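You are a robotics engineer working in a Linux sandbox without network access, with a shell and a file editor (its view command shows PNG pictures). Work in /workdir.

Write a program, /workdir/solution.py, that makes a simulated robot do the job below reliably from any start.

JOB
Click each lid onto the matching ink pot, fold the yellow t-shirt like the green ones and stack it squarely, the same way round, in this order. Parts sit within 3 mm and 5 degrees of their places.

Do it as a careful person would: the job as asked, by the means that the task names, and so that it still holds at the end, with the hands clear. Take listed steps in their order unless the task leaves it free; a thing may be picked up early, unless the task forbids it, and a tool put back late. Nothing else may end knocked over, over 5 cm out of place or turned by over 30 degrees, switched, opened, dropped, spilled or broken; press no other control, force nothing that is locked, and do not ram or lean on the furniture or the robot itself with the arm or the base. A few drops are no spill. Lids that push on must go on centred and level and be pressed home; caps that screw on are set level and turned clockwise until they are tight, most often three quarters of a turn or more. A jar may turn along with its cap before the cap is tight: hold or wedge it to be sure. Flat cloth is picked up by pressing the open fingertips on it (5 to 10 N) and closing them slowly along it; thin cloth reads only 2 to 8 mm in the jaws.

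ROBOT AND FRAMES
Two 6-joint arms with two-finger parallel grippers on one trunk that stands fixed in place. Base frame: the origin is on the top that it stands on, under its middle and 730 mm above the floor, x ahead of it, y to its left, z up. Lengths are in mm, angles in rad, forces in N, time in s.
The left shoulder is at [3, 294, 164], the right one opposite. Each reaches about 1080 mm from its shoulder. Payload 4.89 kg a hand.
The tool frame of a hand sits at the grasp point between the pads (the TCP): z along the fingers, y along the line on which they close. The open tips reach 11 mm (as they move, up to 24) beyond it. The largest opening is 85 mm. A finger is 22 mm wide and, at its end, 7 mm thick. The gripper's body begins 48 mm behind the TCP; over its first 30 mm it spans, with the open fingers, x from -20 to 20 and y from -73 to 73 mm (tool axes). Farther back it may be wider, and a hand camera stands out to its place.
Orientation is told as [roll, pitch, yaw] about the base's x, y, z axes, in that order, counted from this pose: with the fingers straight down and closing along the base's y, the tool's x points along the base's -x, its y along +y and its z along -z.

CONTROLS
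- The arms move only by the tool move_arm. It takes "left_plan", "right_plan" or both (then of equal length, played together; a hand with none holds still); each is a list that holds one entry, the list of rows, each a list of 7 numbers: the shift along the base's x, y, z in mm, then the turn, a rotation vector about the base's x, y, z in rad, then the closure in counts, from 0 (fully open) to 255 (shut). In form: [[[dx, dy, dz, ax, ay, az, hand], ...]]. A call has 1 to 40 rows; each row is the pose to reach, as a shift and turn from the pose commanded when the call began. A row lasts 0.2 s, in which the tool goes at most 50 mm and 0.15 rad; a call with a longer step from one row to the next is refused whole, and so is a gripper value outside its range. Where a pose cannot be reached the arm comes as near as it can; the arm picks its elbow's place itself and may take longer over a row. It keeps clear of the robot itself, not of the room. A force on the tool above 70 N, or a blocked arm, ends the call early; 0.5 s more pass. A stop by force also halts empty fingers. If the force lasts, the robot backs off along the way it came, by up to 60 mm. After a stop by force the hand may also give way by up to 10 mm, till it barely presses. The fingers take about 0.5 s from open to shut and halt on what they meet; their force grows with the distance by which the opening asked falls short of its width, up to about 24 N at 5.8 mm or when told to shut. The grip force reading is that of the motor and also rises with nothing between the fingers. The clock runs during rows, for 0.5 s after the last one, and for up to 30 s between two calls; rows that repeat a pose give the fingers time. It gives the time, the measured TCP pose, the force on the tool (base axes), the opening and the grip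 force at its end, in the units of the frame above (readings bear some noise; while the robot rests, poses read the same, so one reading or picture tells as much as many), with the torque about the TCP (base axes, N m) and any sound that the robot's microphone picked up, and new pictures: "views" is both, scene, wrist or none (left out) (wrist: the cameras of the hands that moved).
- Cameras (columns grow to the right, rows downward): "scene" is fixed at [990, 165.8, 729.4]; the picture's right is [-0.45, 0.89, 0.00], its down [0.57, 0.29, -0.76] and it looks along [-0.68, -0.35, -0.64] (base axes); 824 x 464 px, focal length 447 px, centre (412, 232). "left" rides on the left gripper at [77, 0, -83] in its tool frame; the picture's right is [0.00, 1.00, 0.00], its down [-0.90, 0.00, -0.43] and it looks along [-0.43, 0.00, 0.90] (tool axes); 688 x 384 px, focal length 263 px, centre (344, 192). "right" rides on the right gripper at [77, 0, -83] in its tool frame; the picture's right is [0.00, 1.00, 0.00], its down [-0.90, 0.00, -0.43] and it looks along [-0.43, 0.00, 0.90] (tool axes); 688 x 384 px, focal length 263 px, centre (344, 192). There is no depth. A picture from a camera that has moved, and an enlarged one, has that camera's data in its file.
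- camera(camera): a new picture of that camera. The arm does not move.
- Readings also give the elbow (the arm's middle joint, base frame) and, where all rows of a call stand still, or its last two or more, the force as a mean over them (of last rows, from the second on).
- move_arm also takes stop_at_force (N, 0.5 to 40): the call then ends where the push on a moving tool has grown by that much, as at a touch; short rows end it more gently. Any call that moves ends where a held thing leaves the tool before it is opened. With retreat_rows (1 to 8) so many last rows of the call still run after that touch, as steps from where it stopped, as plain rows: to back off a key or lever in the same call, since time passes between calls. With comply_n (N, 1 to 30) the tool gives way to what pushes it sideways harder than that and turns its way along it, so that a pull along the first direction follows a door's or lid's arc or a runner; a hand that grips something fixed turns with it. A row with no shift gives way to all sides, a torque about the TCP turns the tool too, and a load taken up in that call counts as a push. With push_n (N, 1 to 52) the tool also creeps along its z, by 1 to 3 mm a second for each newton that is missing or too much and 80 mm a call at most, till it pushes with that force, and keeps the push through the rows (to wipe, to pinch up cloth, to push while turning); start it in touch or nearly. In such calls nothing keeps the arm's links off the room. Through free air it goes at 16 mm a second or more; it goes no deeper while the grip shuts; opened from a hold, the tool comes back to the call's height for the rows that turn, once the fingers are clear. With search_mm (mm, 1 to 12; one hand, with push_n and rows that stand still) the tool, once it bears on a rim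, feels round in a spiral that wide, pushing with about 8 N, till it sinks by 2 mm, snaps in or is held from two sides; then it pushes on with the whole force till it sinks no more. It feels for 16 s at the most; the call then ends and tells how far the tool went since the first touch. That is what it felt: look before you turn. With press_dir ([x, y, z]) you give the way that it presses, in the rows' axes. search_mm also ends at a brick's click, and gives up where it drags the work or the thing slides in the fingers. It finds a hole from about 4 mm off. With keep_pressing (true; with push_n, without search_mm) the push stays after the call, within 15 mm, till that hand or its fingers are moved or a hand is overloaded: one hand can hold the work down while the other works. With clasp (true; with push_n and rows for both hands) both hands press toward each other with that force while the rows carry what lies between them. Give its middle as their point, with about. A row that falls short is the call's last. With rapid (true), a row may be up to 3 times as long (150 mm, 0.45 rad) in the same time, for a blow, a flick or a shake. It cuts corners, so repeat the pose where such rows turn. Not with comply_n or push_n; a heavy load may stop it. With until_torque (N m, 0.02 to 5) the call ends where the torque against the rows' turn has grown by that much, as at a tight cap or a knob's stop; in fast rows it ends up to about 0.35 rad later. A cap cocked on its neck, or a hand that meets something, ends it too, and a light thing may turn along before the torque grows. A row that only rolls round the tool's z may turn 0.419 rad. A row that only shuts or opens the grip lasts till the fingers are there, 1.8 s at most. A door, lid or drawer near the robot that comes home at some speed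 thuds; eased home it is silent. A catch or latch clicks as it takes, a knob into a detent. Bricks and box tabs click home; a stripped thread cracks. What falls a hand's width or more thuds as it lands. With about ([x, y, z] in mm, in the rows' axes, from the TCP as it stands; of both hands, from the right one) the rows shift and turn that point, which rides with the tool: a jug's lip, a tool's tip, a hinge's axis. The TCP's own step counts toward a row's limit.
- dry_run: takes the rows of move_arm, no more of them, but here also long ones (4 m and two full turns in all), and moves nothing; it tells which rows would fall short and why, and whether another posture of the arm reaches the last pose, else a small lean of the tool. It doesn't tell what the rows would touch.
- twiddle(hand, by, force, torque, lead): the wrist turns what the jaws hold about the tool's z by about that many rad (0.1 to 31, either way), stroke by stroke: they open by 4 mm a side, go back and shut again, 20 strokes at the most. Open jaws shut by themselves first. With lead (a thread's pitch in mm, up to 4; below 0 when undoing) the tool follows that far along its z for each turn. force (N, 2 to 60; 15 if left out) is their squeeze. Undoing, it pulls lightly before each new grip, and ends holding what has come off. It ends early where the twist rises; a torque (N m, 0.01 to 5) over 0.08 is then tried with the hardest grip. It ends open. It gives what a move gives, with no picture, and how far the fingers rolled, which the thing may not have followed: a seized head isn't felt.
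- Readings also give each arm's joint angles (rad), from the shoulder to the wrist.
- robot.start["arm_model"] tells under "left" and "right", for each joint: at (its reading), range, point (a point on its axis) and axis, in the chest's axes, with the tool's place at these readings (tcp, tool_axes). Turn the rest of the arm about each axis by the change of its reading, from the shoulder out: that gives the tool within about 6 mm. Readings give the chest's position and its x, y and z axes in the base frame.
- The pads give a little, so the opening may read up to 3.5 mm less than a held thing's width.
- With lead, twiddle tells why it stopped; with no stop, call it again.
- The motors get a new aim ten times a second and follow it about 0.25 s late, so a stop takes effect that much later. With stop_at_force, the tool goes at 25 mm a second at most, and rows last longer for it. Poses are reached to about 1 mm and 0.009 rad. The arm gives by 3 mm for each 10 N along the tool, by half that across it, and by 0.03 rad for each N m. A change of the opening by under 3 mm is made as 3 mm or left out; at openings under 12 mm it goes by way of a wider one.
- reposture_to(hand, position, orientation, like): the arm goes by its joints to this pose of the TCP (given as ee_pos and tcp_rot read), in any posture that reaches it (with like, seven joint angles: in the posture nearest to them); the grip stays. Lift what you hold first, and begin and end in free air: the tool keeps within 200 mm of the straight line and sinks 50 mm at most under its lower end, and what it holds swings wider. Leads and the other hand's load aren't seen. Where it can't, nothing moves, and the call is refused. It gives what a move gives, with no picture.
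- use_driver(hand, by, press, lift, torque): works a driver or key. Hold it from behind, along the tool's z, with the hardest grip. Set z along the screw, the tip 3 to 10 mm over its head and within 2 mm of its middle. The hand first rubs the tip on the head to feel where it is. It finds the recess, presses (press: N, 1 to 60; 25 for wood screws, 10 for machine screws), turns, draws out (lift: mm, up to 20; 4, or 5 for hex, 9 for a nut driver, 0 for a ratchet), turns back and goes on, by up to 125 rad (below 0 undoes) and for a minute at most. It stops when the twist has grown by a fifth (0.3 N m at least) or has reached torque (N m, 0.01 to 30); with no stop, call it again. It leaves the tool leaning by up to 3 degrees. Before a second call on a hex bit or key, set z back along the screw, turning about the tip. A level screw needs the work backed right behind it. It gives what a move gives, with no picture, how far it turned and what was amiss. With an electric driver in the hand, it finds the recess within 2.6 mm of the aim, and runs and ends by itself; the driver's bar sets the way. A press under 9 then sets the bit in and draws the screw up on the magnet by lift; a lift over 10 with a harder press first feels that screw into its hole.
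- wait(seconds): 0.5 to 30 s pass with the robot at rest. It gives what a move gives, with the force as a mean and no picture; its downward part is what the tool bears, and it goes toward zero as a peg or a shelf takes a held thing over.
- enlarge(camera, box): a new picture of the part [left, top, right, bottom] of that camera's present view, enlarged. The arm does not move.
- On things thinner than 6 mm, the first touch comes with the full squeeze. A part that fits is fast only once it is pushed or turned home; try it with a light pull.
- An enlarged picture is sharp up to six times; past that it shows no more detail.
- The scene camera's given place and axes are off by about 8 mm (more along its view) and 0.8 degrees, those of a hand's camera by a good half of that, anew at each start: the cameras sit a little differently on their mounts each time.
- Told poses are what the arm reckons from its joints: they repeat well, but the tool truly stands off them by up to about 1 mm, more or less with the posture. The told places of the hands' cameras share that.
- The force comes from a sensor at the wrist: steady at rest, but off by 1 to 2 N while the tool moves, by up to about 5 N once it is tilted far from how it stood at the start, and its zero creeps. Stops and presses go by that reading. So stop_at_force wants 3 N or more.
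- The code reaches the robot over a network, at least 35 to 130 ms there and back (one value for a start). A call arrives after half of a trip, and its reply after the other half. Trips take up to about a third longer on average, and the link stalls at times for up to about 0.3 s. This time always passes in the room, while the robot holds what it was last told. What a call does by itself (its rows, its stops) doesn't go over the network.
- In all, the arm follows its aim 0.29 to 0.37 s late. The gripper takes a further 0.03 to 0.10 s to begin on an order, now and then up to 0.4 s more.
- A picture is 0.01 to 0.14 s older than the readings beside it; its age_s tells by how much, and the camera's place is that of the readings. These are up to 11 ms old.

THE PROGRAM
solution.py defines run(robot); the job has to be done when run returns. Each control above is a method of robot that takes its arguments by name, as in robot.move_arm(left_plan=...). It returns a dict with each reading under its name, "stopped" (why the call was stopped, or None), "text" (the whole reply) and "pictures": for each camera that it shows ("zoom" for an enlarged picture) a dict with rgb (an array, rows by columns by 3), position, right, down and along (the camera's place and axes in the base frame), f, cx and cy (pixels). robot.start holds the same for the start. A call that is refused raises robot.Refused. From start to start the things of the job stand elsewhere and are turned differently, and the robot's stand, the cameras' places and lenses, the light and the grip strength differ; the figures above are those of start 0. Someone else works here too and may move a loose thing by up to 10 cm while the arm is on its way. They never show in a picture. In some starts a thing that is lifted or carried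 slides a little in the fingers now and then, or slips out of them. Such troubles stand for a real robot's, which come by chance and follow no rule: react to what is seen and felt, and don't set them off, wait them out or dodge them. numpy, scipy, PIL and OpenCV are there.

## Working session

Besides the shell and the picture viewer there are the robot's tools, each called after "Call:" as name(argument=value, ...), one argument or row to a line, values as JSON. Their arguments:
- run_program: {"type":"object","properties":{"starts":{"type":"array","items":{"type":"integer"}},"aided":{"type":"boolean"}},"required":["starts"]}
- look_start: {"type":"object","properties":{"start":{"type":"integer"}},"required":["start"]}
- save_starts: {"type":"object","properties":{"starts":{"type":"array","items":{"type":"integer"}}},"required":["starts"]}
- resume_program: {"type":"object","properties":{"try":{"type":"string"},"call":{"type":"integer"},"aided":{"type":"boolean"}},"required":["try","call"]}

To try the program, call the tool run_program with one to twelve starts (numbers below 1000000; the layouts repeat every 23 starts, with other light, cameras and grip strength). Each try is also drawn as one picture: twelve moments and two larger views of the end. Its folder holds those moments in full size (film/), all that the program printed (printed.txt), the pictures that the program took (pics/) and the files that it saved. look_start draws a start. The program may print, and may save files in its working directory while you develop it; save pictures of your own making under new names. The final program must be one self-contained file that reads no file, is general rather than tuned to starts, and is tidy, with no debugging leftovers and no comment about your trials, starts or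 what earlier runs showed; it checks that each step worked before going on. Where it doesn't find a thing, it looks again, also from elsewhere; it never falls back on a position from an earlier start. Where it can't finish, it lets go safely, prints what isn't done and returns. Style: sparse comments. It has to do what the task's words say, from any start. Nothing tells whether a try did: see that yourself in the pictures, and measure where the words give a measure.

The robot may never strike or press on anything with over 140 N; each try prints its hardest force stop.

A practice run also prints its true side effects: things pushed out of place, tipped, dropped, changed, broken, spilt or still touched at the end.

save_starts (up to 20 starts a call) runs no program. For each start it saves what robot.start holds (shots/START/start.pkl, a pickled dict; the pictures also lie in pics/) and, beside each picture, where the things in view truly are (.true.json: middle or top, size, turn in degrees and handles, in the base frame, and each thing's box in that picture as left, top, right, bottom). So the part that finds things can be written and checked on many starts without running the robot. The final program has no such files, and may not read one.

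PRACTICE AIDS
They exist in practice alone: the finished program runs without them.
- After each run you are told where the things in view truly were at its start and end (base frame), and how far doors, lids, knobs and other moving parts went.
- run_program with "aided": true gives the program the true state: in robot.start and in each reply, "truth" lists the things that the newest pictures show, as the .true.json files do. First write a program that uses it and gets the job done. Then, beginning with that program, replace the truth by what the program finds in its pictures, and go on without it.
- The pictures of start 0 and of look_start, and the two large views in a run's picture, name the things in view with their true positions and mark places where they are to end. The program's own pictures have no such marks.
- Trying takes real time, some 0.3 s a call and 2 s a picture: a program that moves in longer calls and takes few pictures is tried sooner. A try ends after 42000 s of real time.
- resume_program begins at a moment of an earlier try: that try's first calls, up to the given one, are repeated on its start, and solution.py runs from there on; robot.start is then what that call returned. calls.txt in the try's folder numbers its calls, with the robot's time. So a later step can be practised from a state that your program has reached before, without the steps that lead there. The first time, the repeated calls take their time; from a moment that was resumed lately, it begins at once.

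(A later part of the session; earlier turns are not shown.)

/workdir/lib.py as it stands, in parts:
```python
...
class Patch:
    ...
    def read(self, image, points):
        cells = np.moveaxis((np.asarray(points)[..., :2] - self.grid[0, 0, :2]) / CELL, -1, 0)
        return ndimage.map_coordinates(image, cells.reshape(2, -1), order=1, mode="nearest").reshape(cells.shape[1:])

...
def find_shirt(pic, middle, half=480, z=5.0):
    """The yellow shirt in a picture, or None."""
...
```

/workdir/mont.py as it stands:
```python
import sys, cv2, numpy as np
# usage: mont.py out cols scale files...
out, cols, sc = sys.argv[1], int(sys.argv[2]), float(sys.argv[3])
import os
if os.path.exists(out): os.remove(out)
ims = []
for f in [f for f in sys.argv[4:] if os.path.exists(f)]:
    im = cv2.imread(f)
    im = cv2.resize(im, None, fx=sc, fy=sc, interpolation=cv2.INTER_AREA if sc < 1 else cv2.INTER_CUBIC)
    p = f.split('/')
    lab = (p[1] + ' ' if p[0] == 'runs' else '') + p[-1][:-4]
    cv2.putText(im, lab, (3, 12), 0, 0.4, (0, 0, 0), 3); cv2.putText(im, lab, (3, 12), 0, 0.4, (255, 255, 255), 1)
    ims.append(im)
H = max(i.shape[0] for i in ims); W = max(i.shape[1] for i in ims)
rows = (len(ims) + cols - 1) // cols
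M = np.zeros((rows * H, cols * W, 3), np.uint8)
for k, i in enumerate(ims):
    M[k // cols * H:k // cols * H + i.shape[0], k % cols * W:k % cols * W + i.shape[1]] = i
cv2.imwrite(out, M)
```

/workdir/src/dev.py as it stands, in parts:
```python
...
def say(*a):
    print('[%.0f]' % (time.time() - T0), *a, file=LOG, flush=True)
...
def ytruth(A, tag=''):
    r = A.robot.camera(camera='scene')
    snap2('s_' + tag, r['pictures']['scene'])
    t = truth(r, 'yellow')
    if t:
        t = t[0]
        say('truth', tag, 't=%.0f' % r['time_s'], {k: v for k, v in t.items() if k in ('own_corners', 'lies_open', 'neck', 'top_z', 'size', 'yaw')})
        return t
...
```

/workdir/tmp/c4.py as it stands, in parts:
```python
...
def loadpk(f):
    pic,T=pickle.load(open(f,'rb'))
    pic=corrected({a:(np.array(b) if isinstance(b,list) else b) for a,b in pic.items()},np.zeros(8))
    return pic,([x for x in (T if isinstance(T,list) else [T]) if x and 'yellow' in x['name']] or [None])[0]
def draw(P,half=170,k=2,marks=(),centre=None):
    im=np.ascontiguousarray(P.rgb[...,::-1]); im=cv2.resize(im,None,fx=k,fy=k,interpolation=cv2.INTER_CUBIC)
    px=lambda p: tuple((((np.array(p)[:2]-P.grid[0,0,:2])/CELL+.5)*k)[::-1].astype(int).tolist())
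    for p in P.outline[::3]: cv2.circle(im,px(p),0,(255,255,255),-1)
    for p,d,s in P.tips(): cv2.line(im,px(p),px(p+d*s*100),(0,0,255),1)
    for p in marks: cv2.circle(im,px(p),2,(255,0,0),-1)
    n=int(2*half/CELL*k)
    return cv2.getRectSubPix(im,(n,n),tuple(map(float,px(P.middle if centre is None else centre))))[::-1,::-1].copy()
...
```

```bash
cd /workdir && sed -i "s/r\['time_s'\]/A.last['time_s']/g" src/dev.py && grep -n "TIP_SHUT" src/*.py | head -3 && cat > build.sh <<'E'
#!/bin/bash
cd /workdir
cat src/a_geo.py src/b_ink.py src/c_lids.py src/d_see.py src/e_hands.py $(ls src/f_*.py src/g_*.py 2>/dev/null) > lib.py
cat lib.py src/dev.py "$@" > solution.py
echo "def say(*a): print(*a)" >> lib.py
python -m pyflakes solution.py 2>/dev/null
python -c "import ast;ast.parse(open('/workdir/solution.py').read())"
E
chmod +x build.sh && ./build.sh src/x1.py
```

```text
src/c_lids.py:5:TIP_HOLDING, TIP_SHUT = 23.4, 24.3
src/c_lids.py:313:        p = top - TIP_SHUT * r[..., 2] + 11 * (pitches > 0)[:, None] * r[..., 0]
src/e_hands.py:22:    p = stops[..., :3] - TIP_SHUT * r[..., 2] - corner + 5 * np.abs(np.sin(pitch))[..., None] * Z
```

Call:
run_program(
  starts=[2,8,12,17],
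  aided=true,
)

```text
start 2: the program crashed; ended at 89 s after 38 calls; force stops 0; side effects: none; picture: runs/019_start2/film.png
truly, at the start (base frame, mm): ink pot strip middle [571.0, 111.0, 21.0], turned 107.0 degrees; green pot lid middle [486.0, 173.0, 11.0], turned 107.0 degrees; blue pot lid middle [697.0, 220.0, 11.0], turned -17.0 degrees; red pot lid middle [426.0, 154.0, 11.0], turned 107.0 degrees; purple pot lid middle [607.0, 210.0, 11.0], turned 107.0 degrees; black pot lid middle [547.0, 191.0, 11.0], turned 107.0 degrees; yellow t-shirt middle [323.0, -590.0, 33.0], its own corners (two of the hem, then the upper outer ends) [[276.0, -573.0, 1.0], [342.0, -577.0, 1.0], [409.0, -574.0, 1.0], [258.0, -628.0, 1.0]], the middle of its top edge [367.0, -587.0, 39.0], 18% lying open; inking mat middle [559.0, 151.0, 3.0], turned 107.0 degrees; folded green t-shirt middle [611.0, -579.0, 31.0], turned 93.0 degrees; folded green t-shirt middle [612.0, -584.0, 10.0], turned 90.0 degrees
truly, at the end (base frame, mm): ink pot strip middle [571.0, 111.0, 21.0], turned 107.0 degrees; green pot lid middle [486.0, 173.0, 11.0], turned 107.0 degrees; blue pot lid middle [697.0, 220.0, 11.0], turned -17.0 degrees; red pot lid middle [426.0, 154.0, 11.0], turned 107.0 degrees; purple pot lid middle [607.0, 210.0, 11.0], turned 107.0 degrees; black pot lid middle [547.0, 191.0, 11.0], turned 107.0 degrees; yellow t-shirt middle [636.0, -278.0, 10.0], its own corners (two of the hem, then the upper outer ends) [[664.0, -423.0, 6.0], [484.0, -280.0, 2.0], [677.0, -52.0, 17.0], [524.0, -429.0, 1.0]], the middle of its top edge [574.0, -176.0, 2.0], 45% lying open; folded green t-shirt middle [611.0, -579.0, 31.0], turned 93.0 degrees;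 folded green t-shirt middle [612.0, -584.0, 10.0], turned 90.0 degrees
Traceback (most recent call last):
  File "solution.py", line 1273, in run
    spread(A, dict(zip(HANDS, hem)), M + [20, 0, 0], np.pi if s in (2, 12) else 0.0, 410, 310, 20, 'hem')
    ~~~~~~^^^^^^^^^^^^^^^^^^^^^^^^^^^^^^^^^^^^^^^^^^^^^^^^^^^^^^^^^^^^^^^^^^^^^^^^^^^^^^^^^^^^^^^^^^^^^^^
  File "solution.py", line 1239, in spread
    if not P.take(opening):
           ~~~~~~^^^^^^^^^
  File "solution.py", line 1138, in take
    poses = {h: self.pose(h, self.ways[h][0], True) for h in self.hands}
                ~~~~~~~~~^^^^^^^^^^^^^^^^^^^^^^^^^^
  File "solution.py", line 1132, in pose
    flip, pitch, later = self.style[hand]
                         ~~~~~~~~~~^^^^^^
KeyError: 'left'

start 8: the program crashed; ended at 61 s after 28 calls; force stops 0; side effects: none; picture: runs/019_start8/film.png
truly, at the start (base frame, mm): ink pot strip middle [618.0, 74.0, 21.0], turned 94.0 degrees; green pot lid middle [551.0, 194.0, 10.0], turned -86.0 degrees; blue pot lid middle [731.0, 201.0, 11.0], turned 19.0 degrees; red pot lid middle [499.0, 133.0, 11.0], turned 46.0 degrees; purple pot lid middle [685.0, 139.0, 11.0], turned -173.0 degrees; black pot lid middle [612.0, 158.0, 11.0], turned 94.0 degrees; yellow t-shirt middle [408.0, -661.0, 33.0], its own corners (two of the hem, then the upper outer ends) [[362.0, -642.0, 1.0], [427.0, -649.0, 1.0], [494.0, -649.0, 1.0], [341.0, -695.0, 1.0]], the middle of its top edge [452.0, -661.0, 39.0], 19% lying open; folded green t-shirt middle [663.0, -575.0, 31.0], turned 92.0 degrees; folded green t-shirt middle [664.0, -580.0, 10.0], turned 90.0 degrees; inking mat middle [615.0, 116.0, 3.0], turned 94.0 degrees
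truly, at the end (base frame, mm): ink pot strip middle [618.0, 74.0, 21.0], turned 94.0 degrees; green pot lid middle [551.0, 194.0, 10.0], turned -86.0 degrees; blue pot lid middle [731.0, 201.0, 11.0], turned 19.0 degrees; red pot lid middle [499.0, 133.0, 11.0], turned 46.0 degrees; purple pot lid middle [685.0, 139.0, 11.0], turned -173.0 degrees; black pot lid middle [612.0, 158.0, 11.0], turned 94.0 degrees; yellow t-shirt middle [390.0, -489.0, 22.0], its own corners (two of the hem, then the upper outer ends) [[396.0, -591.0, 2.0], [387.0, -511.0, 2.0], [369.0, -370.0, 21.0], [480.0, -559.0, 1.0]], the middle of its top edge [370.0, -402.0, 25.0], 25% lying open; inking mat middle [615.0, 116.0, 3.0], turned 94.0 degrees
Traceback (most recent call last):
  File "solution.py", line 1269, in run
    spread(A, {'left': a, 'right': b}, M, 0.0 if s in (2, 12) else np.pi, 340, 440, 20, 'cuffs', opening=46)
    ~~~~~~^^^^^^^^^^^^^^^^^^^^^^^^^^^^^^^^^^^^^^^^^^^^^^^^^^^^^^^^^^^^^^^^^^^^^^^^^^^^^^^^^^^^^^^^^^^^^^^^^^
  File "solution.py", line 1239, in spread
    if not P.take(opening):
           ~~~~~~^^^^^^^^^
  File "solution.py", line 1138, in take
    poses = {h: self.pose(h, self.ways[h][0], True) for h in self.hands}
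                ~~~~~~~~~^^^^^^^^^^^^^^^^^^^^^^^^^^
  File "solution.py", line 1132, in pose
    flip, pitch, later = self.style[hand]
                         ~~~~~~~~~~^^^^^^
KeyError: 'left'

start 12: the program crashed; ended at 114 s after 40 calls; force stops 0; side effects: none; picture: runs/019_start12/film.png
truly, at the start (base frame, mm): ink pot strip middle [515.0, 108.0, 21.0], turned 90.0 degrees; green pot lid middle [450.0, 218.0, 11.0], turned -4.0 degrees; blue pot lid middle [671.0, 235.0, 8.0], turned 46.0 degrees; red pot lid middle [354.0, 183.0, 10.0], turned 52.0 degrees; purple pot lid middle [578.0, 192.0, 11.0], turned 90.0 degrees; black pot lid middle [508.0, 172.0, 11.0], turned -178.0 degrees; yellow t-shirt middle [248.0, -655.0, 33.0], its own corners (two of the hem, then the upper outer ends) [[202.0, -638.0, 1.0], [267.0, -643.0, 1.0], [334.0, -640.0, 1.0], [183.0, -691.0, 1.0]], the middle of its top edge [292.0, -653.0, 39.0], 18% lying open; inking mat middle [515.0, 150.0, 3.0], turned 90.0 degrees; folded green t-shirt middle [569.0, -590.0, 31.0], turned 93.0 degrees; folded green t-shirt middle [569.0, -594.0, 10.0], turned 91.0 degrees
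truly, at the end (base frame, mm): ink pot strip middle [515.0, 108.0, 21.0], turned 90.0 degrees; green pot lid middle [450.0, 218.0, 11.0], turned -4.0 degrees; blue pot lid middle [671.0, 235.0, 8.0], turned 46.0 degrees; red pot lid middle [354.0, 183.0, 10.0], turned 52.0 degrees; purple pot lid middle [578.0, 192.0, 11.0], turned 90.0 degrees; black pot lid middle [508.0, 172.0, 11.0], turned -178.0 degrees; yellow t-shirt middle [589.0, -267.0, 9.0], its own corners (two of the hem, then the upper outer ends) [[563.0, -326.0, 10.0], [611.0, -444.0, 2.0], [392.0, -381.0, 5.0], [700.0, -73.0, 8.0]], the middle of its top edge [473.0, -138.0, 2.0], 62% lying open; folded green t-shirt middle [569.0, -590.0, 31.0], turned 93.0 degrees; folded green t-shirt middle [569.0, -594.0, 10.0], turned 91.0 degrees
Traceback (most recent call last):
  File "solution.py", line 1273, in run
    spread(A, dict(zip(HANDS, hem)), M + [20, 0, 0], np.pi if s in (2, 12) else 0.0, 410, 310, 20, 'hem')
    ~~~~~~^^^^^^^^^^^^^^^^^^^^^^^^^^^^^^^^^^^^^^^^^^^^^^^^^^^^^^^^^^^^^^^^^^^^^^^^^^^^^^^^^^^^^^^^^^^^^^^
  File "solution.py", line 1239, in spread
    if not P.take(opening):
           ~~~~~~^^^^^^^^^
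  File "solution.py", line 1138, in take
    poses = {h: self.pose(h, self.ways[h][0], True) for h in self.hands}
                ~~~~~~~~~^^^^^^^^^^^^^^^^^^^^^^^^^^
  File "solution.py", line 1132, in pose
    flip, pitch, later = self.style[hand]
                         ~~~~~~~~~~^^^^^^
KeyError: 'left'

start 17: the program crashed; ended at 60 s after 28 calls; force stops 0; side effects: none; picture: runs/019_start17/film.png
truly, at the start (base frame, mm): ink pot strip middle [608.0, 71.0, 21.0], turned 74.0 degrees; green pot lid middle [576.0, 208.0, 10.0], turned 67.0 degrees; blue pot lid middle [753.0, 117.0, 11.0], turned 74.0 degrees; red pot lid middle [515.0, 224.0, 10.0], turned 174.0 degrees; purple pot lid middle [692.0, 134.0, 11.0], turned 74.0 degrees; black pot lid middle [641.0, 187.0, 10.0], turned -6.0 degrees; yellow t-shirt middle [347.0, -614.0, 33.0], its own corners (two of the hem, then the upper outer ends) [[298.0, -603.0, 1.0], [363.0, -599.0, 1.0], [430.0, -588.0, 1.0], [287.0, -659.0, 1.0]], the middle of its top edge [389.0, -606.0, 40.0], 18% lying open; inking mat middle [620.0, 112.0, 3.0], turned 74.0 degrees; folded green t-shirt middle [663.0, -640.0, 31.0], turned 89.0 degrees; folded green t-shirt middle [664.0, -641.0, 10.0], turned 86.0 degrees
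truly, at the end (base frame, mm): ink pot strip middle [608.0, 71.0, 21.0], turned 74.0 degrees; green pot lid middle [576.0, 208.0, 10.0], turned 67.0 degrees; blue pot lid middle [753.0, 117.0, 11.0], turned 74.0 degrees; red pot lid middle [515.0, 224.0, 10.0], turned 174.0 degrees; purple pot lid middle [692.0, 134.0, 11.0], turned 74.0 degrees; black pot lid middle [641.0, 187.0, 10.0], turned -6.0 degrees; yellow t-shirt middle [379.0, -433.0, 21.0], its own corners (two of the hem, then the upper outer ends) [[373.0, -432.0, 2.0], [379.0, -494.0, 9.0], [340.0, -552.0, 1.0], [435.0, -273.0, 1.0]], the middle of its top edge [322.0, -467.0, 15.0], 27% lying open; inking mat middle [620.0, 112.0, 3.0], turned 74.0 degrees
Traceback (most recent call last):
  File "solution.py", line 1269, in run
    spread(A, {'left': a, 'right': b}, M, 0.0 if s in (2, 12) else np.pi, 340, 440, 20, 'cuffs', opening=46)
    ~~~~~~^^^^^^^^^^^^^^^^^^^^^^^^^^^^^^^^^^^^^^^^^^^^^^^^^^^^^^^^^^^^^^^^^^^^^^^^^^^^^^^^^^^^^^^^^^^^^^^^^^
  File "solution.py", line 1239, in spread
    if not P.take(opening):
           ~~~~~~^^^^^^^^^
  File "solution.py", line 1138, in take
    poses = {h: self.pose(h, self.ways[h][0], True) for h in self.hands}
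                ~~~~~~~~~^^^^^^^^^^^^^^^^^^^^^^^^^^
  File "solution.py", line 1132, in pose
    flip, pitch, later = self.style[hand]
                         ~~~~~~~~~~^^^^^^
KeyError: 'left'
```

```bash
cd /workdir && for s in 2 8 12 17; do echo == $s; grep -v "^\[.*\] \(strip\|cal\|lid\)" runs/019_start$s/log.txt | cut -c1-330 | tail -22; done; ls runs/019_start2; cat tmp/c4.py | head -40
```

```text
== 2
[25] study left 4 36 [-2.2  3.   2.8] [ 0.5 -0.3] [471.   80.7  34.9] [49.8 14.9  0. ] 5
[49] study right 4 37 [1.6 0.5 5. ] [-0.6  1.3] [471.3  80.4  36. ] [49.7 15.5  0.1] 5
[51] truth start t=36 {'top_z': 111.0, 'own_corners': [[276.0, -573.0, 1.0], [342.0, -577.0, 1.0], [409.0, -574.0, 1.0], [258.0, -628.0, 1.0]], 'lies_open': 0.18, 'neck': [367.0, -587.0, 39.0]}
[56] look 0 right t=43 {'centre': [323.0, -590.0, 33.0], 'top_z': 111.0, 'own_corners': [[276.0, -573.0, 1.0], [342.0, -577.0, 1.0], [409.0, -574.0, 1.0], [258.0, -628.0, 1.0]], 'lies_open': 0.18, 'neck': [367.0, -587.0, 39.0]}
[57] cost 0.1353851830248082
[192] pinch {'right': (array([0., 0., 0.]), array([ 404.1, -578.1,   29.5]), 8.4)} []
[342] move True {'right': (array([ 350.1, -321.8,   39.2]), 7.2, array([ 0.3,  0. , -0.3]))} []
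[381] look 1 right t=59 {'centre': [338.0, -442.0, 21.0], 'top_z': 68.0, 'own_corners': [[315.0, -544.0, 2.0], [327.0, -459.0, 2.0], [349.0, -315.0, 18.0], [396.0, -538.0, 1.0]], 'lies_open': 0.26, 'neck': [344.0, -357.0, 18.0]}
[382] cost 1.2315816183991763
[471] pinch {'left': (array([0. , 0.3, 0.3]), array([ 349. , -314.8,   25.1]), 7.6), 'right': (array([ 1. ,  0. , -0.3]), array([ 307.4, -565.8,   24.4]), 5.5)} []
[558] move True {'left': (array([ 499.6, -120.5,  435.5]), 7.2, array([ 0.6,  0.1, -0.7])), 'right': (array([ 499.8, -377.6,  436.2]), 5.5, array([ 1.2, -0.1, -1.7]))} []
[674] move False {'left': (array([500.2, -35.3, 435. ]), 7.2, array([ 0.5, -1.4,  0. ])), 'right': (array([ 500.4, -463.5,  436.3]), 5.5, array([ 1.2,  1.7, -2. ]))} ["stopped in row 20 (right hand): the force on the tool changed by as much as was asked; the commanded pose now lies on the row's line, as far along as "]
[674] span 409.9785137649703
[676] truth cuffs t=77 {'top_z': 453.0, 'own_corners': [[508.0, -430.0, 410.0], [485.0, -275.0, 238.0], [498.0, -39.0, 428.0], [515.0, -424.0, 245.0]], 'lies_open': 0.16, 'neck': [519.0, -175.0, 302.0]}
[793] move True {'left': (array([682.1, -43.9,  37.9]), 7.2, array([ 1.3, -1. , -0.8])), 'right': (array([ 681.8, -455.4,   37. ]), 5.1, array([ 0.6,  3.4, -0.3]))} []
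[844] look 2 left t=89 {'centre': [636.0, -278.0, 10.0], 'top_z': 50.0, 'own_corners': [[664.0, -423.0, 6.0], [484.0, -280.0, 2.0], [677.0, -52.0, 17.0], [524.0, -429.0, 1.0]], 'lies_open': 0.45, 'neck': [574.0, -176.0, 2.0]}
[845] cost inf
== 8
[27] study left 4 37 [-1.1  0.1 -5.1] [-0.8  0.3] [514.1  66.5  35.7] [51.9  3.5  0.1] 5
[51] study right 4 36 [ 2.5 -2.9 -2.5] [-1.1 -0.8] [514.3  66.6  35.6] [51.9  3.5  0.2] 5
[53] truth start t=37 {'top_z': 111.0, 'own_corners': [[362.0, -642.0, 1.0], [427.0, -649.0, 1.0], [494.0, -649.0, 1.0], [341.0, -695.0, 1.0]], 'lies_open': 0.19, 'neck': [452.0, -661.0, 39.0]}
[59] look 0 right t=44 {'centre': [408.0, -661.0, 33.0], 'top_z': 111.0, 'own_corners': [[362.0, -642.0, 1.0], [427.0, -649.0, 1.0], [494.0, -649.0, 1.0], [341.0, -695.0, 1.0]], 'lies_open': 0.19, 'neck': [452.0, -661.0, 39.0]}
[60] cost 0.13394808548333867
[211] pinch {'right': (array([0., 0., 0.]), array([ 489.9, -652.4,   29. ]), 8.7)} []
[362] move True {'right': (array([ 372.2, -372.1,   39.4]), 8.1, array([ 0.5, -0.4, -0.2]))} []
[399] look 1 right t=61 {'centre': [390.0, -489.0, 22.0], 'top_z': 68.0, 'own_corners': [[396.0, -591.0, 2.0], [387.0, -511.0, 2.0], [369.0, -370.0, 21.0], [480.0, -559.0, 1.0]], 'lies_open': 0.25, 'neck': [370.0, -402.0, 25.0]}
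[399] cost inf
== 12
[26] study left 4 38 [-2.4  1.5  2.3] [0.5 1.5] [411.  108.4  35.5] [52.  -0.3  0.1] 5
[57] study right 4 36 [-2.8  3.4  2. ] [ 1.  -2.6] [411.4 107.5  35.1] [52.   0.1  0. ] 5
[59] truth start t=44 {'top_z': 111.0, 'own_corners': [[202.0, -638.0, 1.0], [267.0, -643.0, 1.0], [334.0, -640.0, 1.0], [183.0, -691.0, 1.0]], 'lies_open': 0.18, 'neck': [292.0, -653.0, 39.0]}
[65] look 0 right t=52 {'centre': [248.0, -655.0, 33.0], 'top_z': 111.0, 'own_corners': [[202.0, -638.0, 1.0], [267.0, -643.0, 1.0], [334.0, -640.0, 1.0], [183.0, -691.0, 1.0]], 'lies_open': 0.18, 'neck': [292.0, -653.0, 39.0]}
[65] cost 0.40828708667664665
[162] pinch {'right': (array([1. , 0. , 0.3]), array([ 167.7, -697.2,   25.5]), 4.5)} []
[301] move True {'right': (array([ 396.4, -312.8,   41.7]), 4.0, array([ 0.7, -0.1,  0.1]))} []
[363] look 1 right t=69 {'centre': [301.0, -462.0, 22.0], 'top_z': 76.0, 'own_corners': [[282.0, -465.0, 2.0], [280.0, -524.0, 9.0], [234.0, -569.0, 1.0], [397.0, -318.0, 11.0]], 'lies_open': 0.26, 'neck': [238.0, -479.0, 19.0]}
[364] cost 0.5118262775319808
[602] pinch {'left': (array([0. , 0. , 0.3]), array([ 395.1, -307.1,   24.2]), 4.5), 'right': (array([ 0. ,  0. , -0.3]), array([ 315.7, -556. ,   29.4]), 5.2)} []
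[708] move True {'left': (array([ 499.2, -116.6,  435.1]), 4.5, array([-0.4, -0.9, -1. ])), 'right': (array([ 499.4, -382.8,  436.5]), 4.8, array([ 0.5, -0.1, -0.4]))} []
[794] move False {'left': (array([499.6, -45.3, 435.6]), 4.5, array([ 0.1, -2.8, -1. ])), 'right': (array([ 499.7, -452.9,  436. ]), 4.8, array([ 0.9,  2.7, -0.2]))} ["stopped in row 17 (right hand): the force on the tool changed by as much as was asked; the commanded pose now lies on the row's line, as far along as "]
[794] span 389.2380162298031
[798] truth cuffs t=101 {'top_z': 442.0, 'own_corners': [[488.0, -323.0, 294.0], [498.0, -459.0, 360.0], [466.0, -375.0, 133.0], [500.0, -58.0, 429.0]], 'lies_open': 0.14, 'neck': [485.0, -140.0, 226.0]}
[904] move True {'left': (array([682.3, -55. ,  36.2]), 4.5, array([-1.5, -1.6, -1. ])), 'right': (array([ 682.2, -444.6,   37.6]), 4.8, array([1.5, 1.5, 0.5]))} []
[943] look 2 left t=114 {'centre': [589.0, -267.0, 9.0], 'top_z': 46.0, 'own_corners': [[563.0, -326.0, 10.0], [611.0, -444.0, 2.0], [392.0, -381.0, 5.0], [700.0, -73.0, 8.0]], 'lies_open': 0.62, 'neck': [473.0, -138.0, 2.0]}
[943] cost inf
== 17
[27] study left 4 38 [ 1.8  2.5 -4.5] [-0.3  0.4] [508.7 101.4  35.8] [ 49.8 -14.9   0.2] 5
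[51] study right 4 38 [-0.8 -4.3 -0.7] [-0.1 -0.5] [508.5 101.1  34.9] [ 49.8 -14.8   0.2] 5
[54] truth start t=37 {'top_z': 111.0, 'own_corners': [[298.0, -603.0, 1.0], [363.0, -599.0, 1.0], [430.0, -588.0, 1.0], [287.0, -659.0, 1.0]], 'lies_open': 0.18, 'neck': [389.0, -606.0, 40.0]}
[59] look 0 right t=44 {'centre': [347.0, -614.0, 33.0], 'top_z': 111.0, 'own_corners': [[298.0, -603.0, 1.0], [363.0, -599.0, 1.0], [430.0, -588.0, 1.0], [287.0, -659.0, 1.0]], 'lies_open': 0.18, 'neck': [389.0, -606.0, 40.0]}
[60] cost 0.2154891164226106
[149] pinch {'right': (array([1., 0., 0.]), array([ 271.7, -666.6,   26.5]), 4.8)} []
[274] move True {'right': (array([ 422.8, -269.1,   38.9]), 4.4, array([-0.4,  0.2, -0.6]))} []
[315] look 1 right t=60 {'centre': [379.0, -433.0, 21.0], 'top_z': 71.0, 'own_corners': [[373.0, -432.0, 2.0], [379.0, -494.0, 9.0], [340.0, -552.0, 1.0], [435.0, -273.0, 1.0]], 'lies_open': 0.27, 'neck': [322.0, -467.0, 15.0]}
[315] cost inf
calls.txt
film
film.png
log.txt
pics
printed.txt
s_cuffs.png
s_start.png
solution.py
v_0.pkl
v_1.pkl
v_2.pkl
from c1 import *
import time
def loadpk(f):
    pic,T=pickle.load(open(f,'rb'))
    pic=corrected({a:(np.array(b) if isinstance(b,list) else b) for a,b in pic.items()},np.zeros(8))
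    return pic,([x for x in (T if isinstance(T,list) else [T]) if x and 'yellow' in x['name']] or [None])[0]
def draw(P,half=170,k=2,marks=(),centre=None):
    im=np.ascontiguousarray(P.rgb[...,::-1]); im=cv2.resize(im,None,fx=k,fy=k,interpolation=cv2.INTER_CUBIC)
    px=lambda p: tuple((((np.array(p)[:2]-P.grid[0,0,:2])/CELL+.5)*k)[::-1].astype(int).tolist())
    for p in P.outline[::3]: cv2.circle(im,px(p),0,(255,255,255),-1)
    for p,d,s in P.tips(): cv2.line(im,px(p),px(p+d*s*100),(0,0,255),1)
    for p in marks: cv2.circle(im,px(p),2,(255,0,0),-1)
    n=int(2*half/CELL*k)
    return cv2.getRectSubPix(im,(n,n),tuple(map(float,px(P.middle if centre is None else centre))))[::-1,::-1].copy()
if __name__=='__main__':
    ims=[]
    for s in (1,2,4,12,8,13,17,19):
        pic,t=loadpk('/workdir/runs/008_start%d/v0.pkl'%s); t0=time.time()
        P=find_shirt(pic,t['centre']); ims.append(draw(P,marks=t['own_corners']))
        print(s,P.area,P.middle-t['centre'],[round(x[2],2) for x in P.tips()],round(time.time()-t0,2))
    cv2.imwrite('a.png',np.vstack([np.hstack(ims[:4]),np.hstack(ims[4:])]))
```

```bash
cd /workdir/tmp && cat > pv.py <<'E'
import sys; sys.path.insert(0,'/workdir')
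from c4 import *
import glob,os
def pv(files,out='a.png',cols=4,half=330,k=1):
    ims=[]
    for f in files:
        pic,t=loadpk(f)
        c=t['centre'] if t else [480,-280,0]
        P=find_shirt(pic,c)
        im=draw(P,half=half,k=k,marks=t['own_corners'] if t else ())
        cv2.putText(im,f.split('/')[-2][:3]+'_'+f.split('start')[-1].replace('/v_',' ')[:-4],(3,14),0,.45,(255,255,255),1)
        ims.append(im)
    while len(ims)%cols: ims.append(0*ims[0])
    cv2.imwrite(out,np.vstack([np.hstack(ims[i:i+cols]) for i in range(0,len(ims),cols)]))
if __name__=='__main__':
    pv(sys.argv[2:],cols=int(sys.argv[1]))
E
python pv.py 4 ../runs/019_start{2,8,12,17}/v_1.pkl ../runs/019_start{2,12}/v_2.pkl ../runs/019_start{2,12}/v_0.pkl; cd ..; python mont.py tmp/b.png 2 1 runs/019_start{2,12}/s_cuffs.png
```

```text
(no output)
```

View /workdir/tmp/a.png

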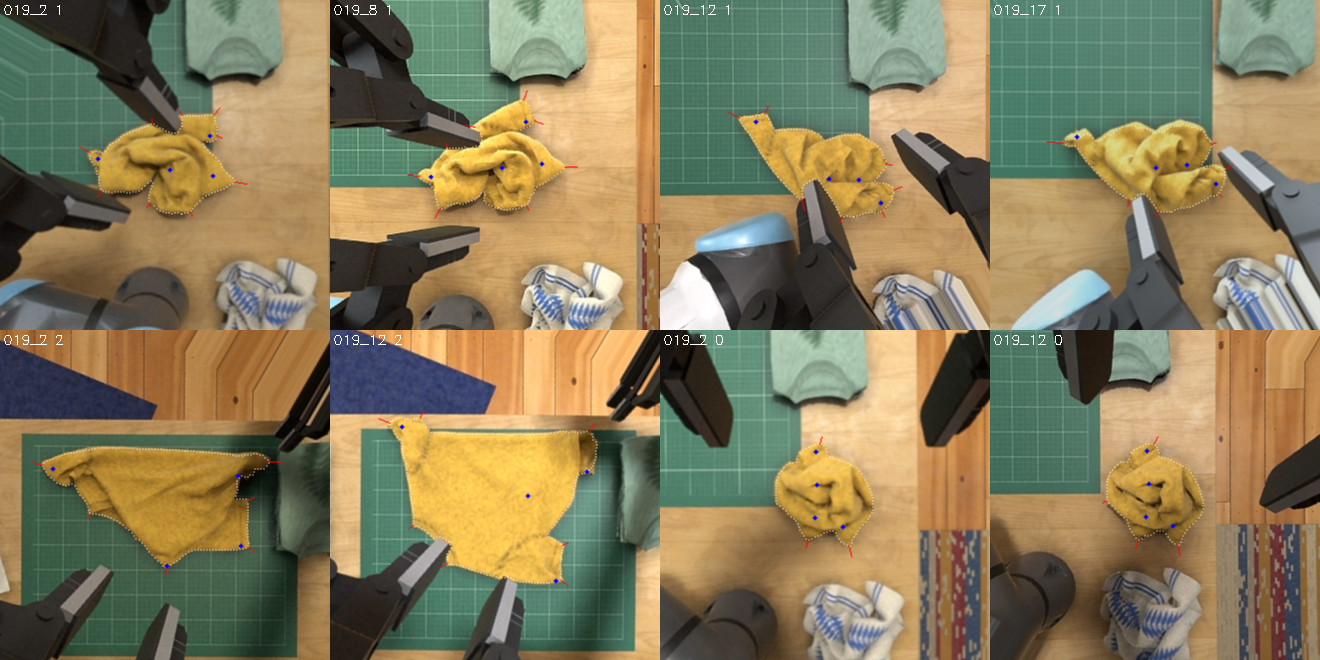

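View /workdir/tmp/b.png

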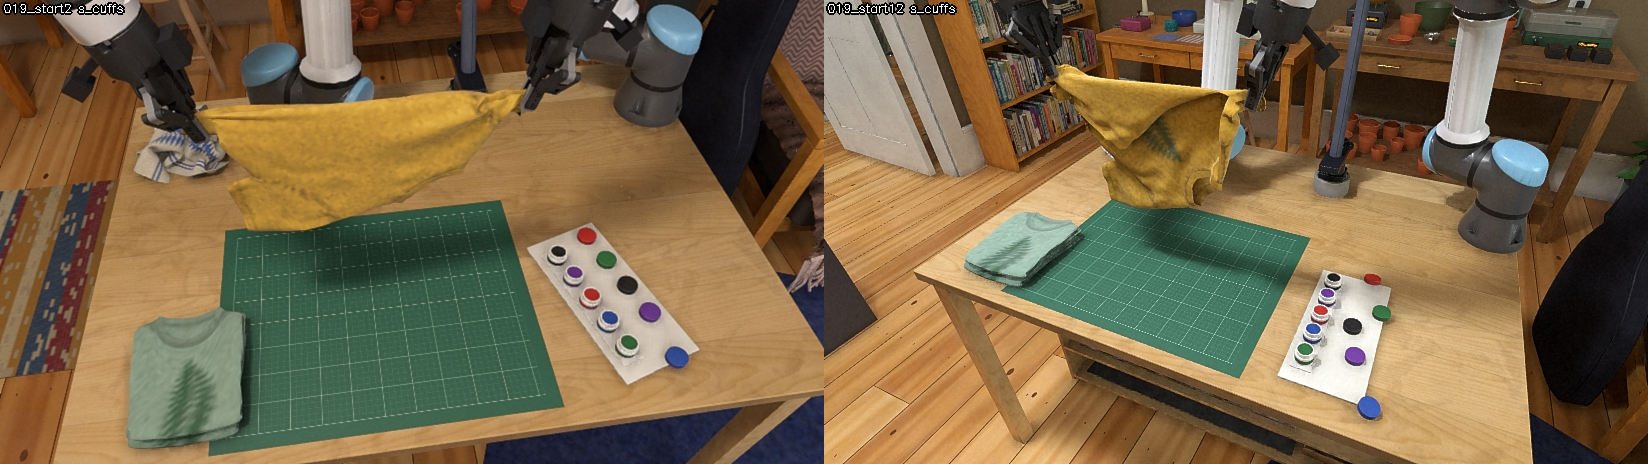

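```bash
cd /workdir/tmp && python - <<'E'
import sys; sys.path.insert(0,'/workdir')
from c4 import *
import glob
pic,t=loadpk('../runs/019_start12/v_2.pkl'); a=pic['rgb'][...,::-1]
pic,t=loadpk('../runs/019_start12/v_0.pkl'); b=pic['rgb'][...,::-1]
cv2.imwrite('a.png',np.hstack([a,b]))
E
ls ../runs
```

```text
003_start2
004_start2
005_start1
005_start2
005_start4
006_start2
007_start2
008_start1
008_start12
008_start13
008_start17
008_start19
008_start2
008_start4
008_start8
009_start4
010_start0
011_start0
012_start1
012_start13
012_start14
012_start15
012_start16
012_start17
012_start19
012_start21
012_start22
012_start3
012_start5
012_start9
013_start13
013_start15
013_start17
014_start13
014_start15
014_start17
014_start21
015_start1
015_start13
015_start17
015_start22
015_start9
016_start13
016_start14
016_start15
016_start16
016_start19
016_start21
016_start22
016_start5
017_start15
017_start5
018_start12
018_start17
018_start2
018_start8
019_start12
019_start17
019_start2
019_start8
```

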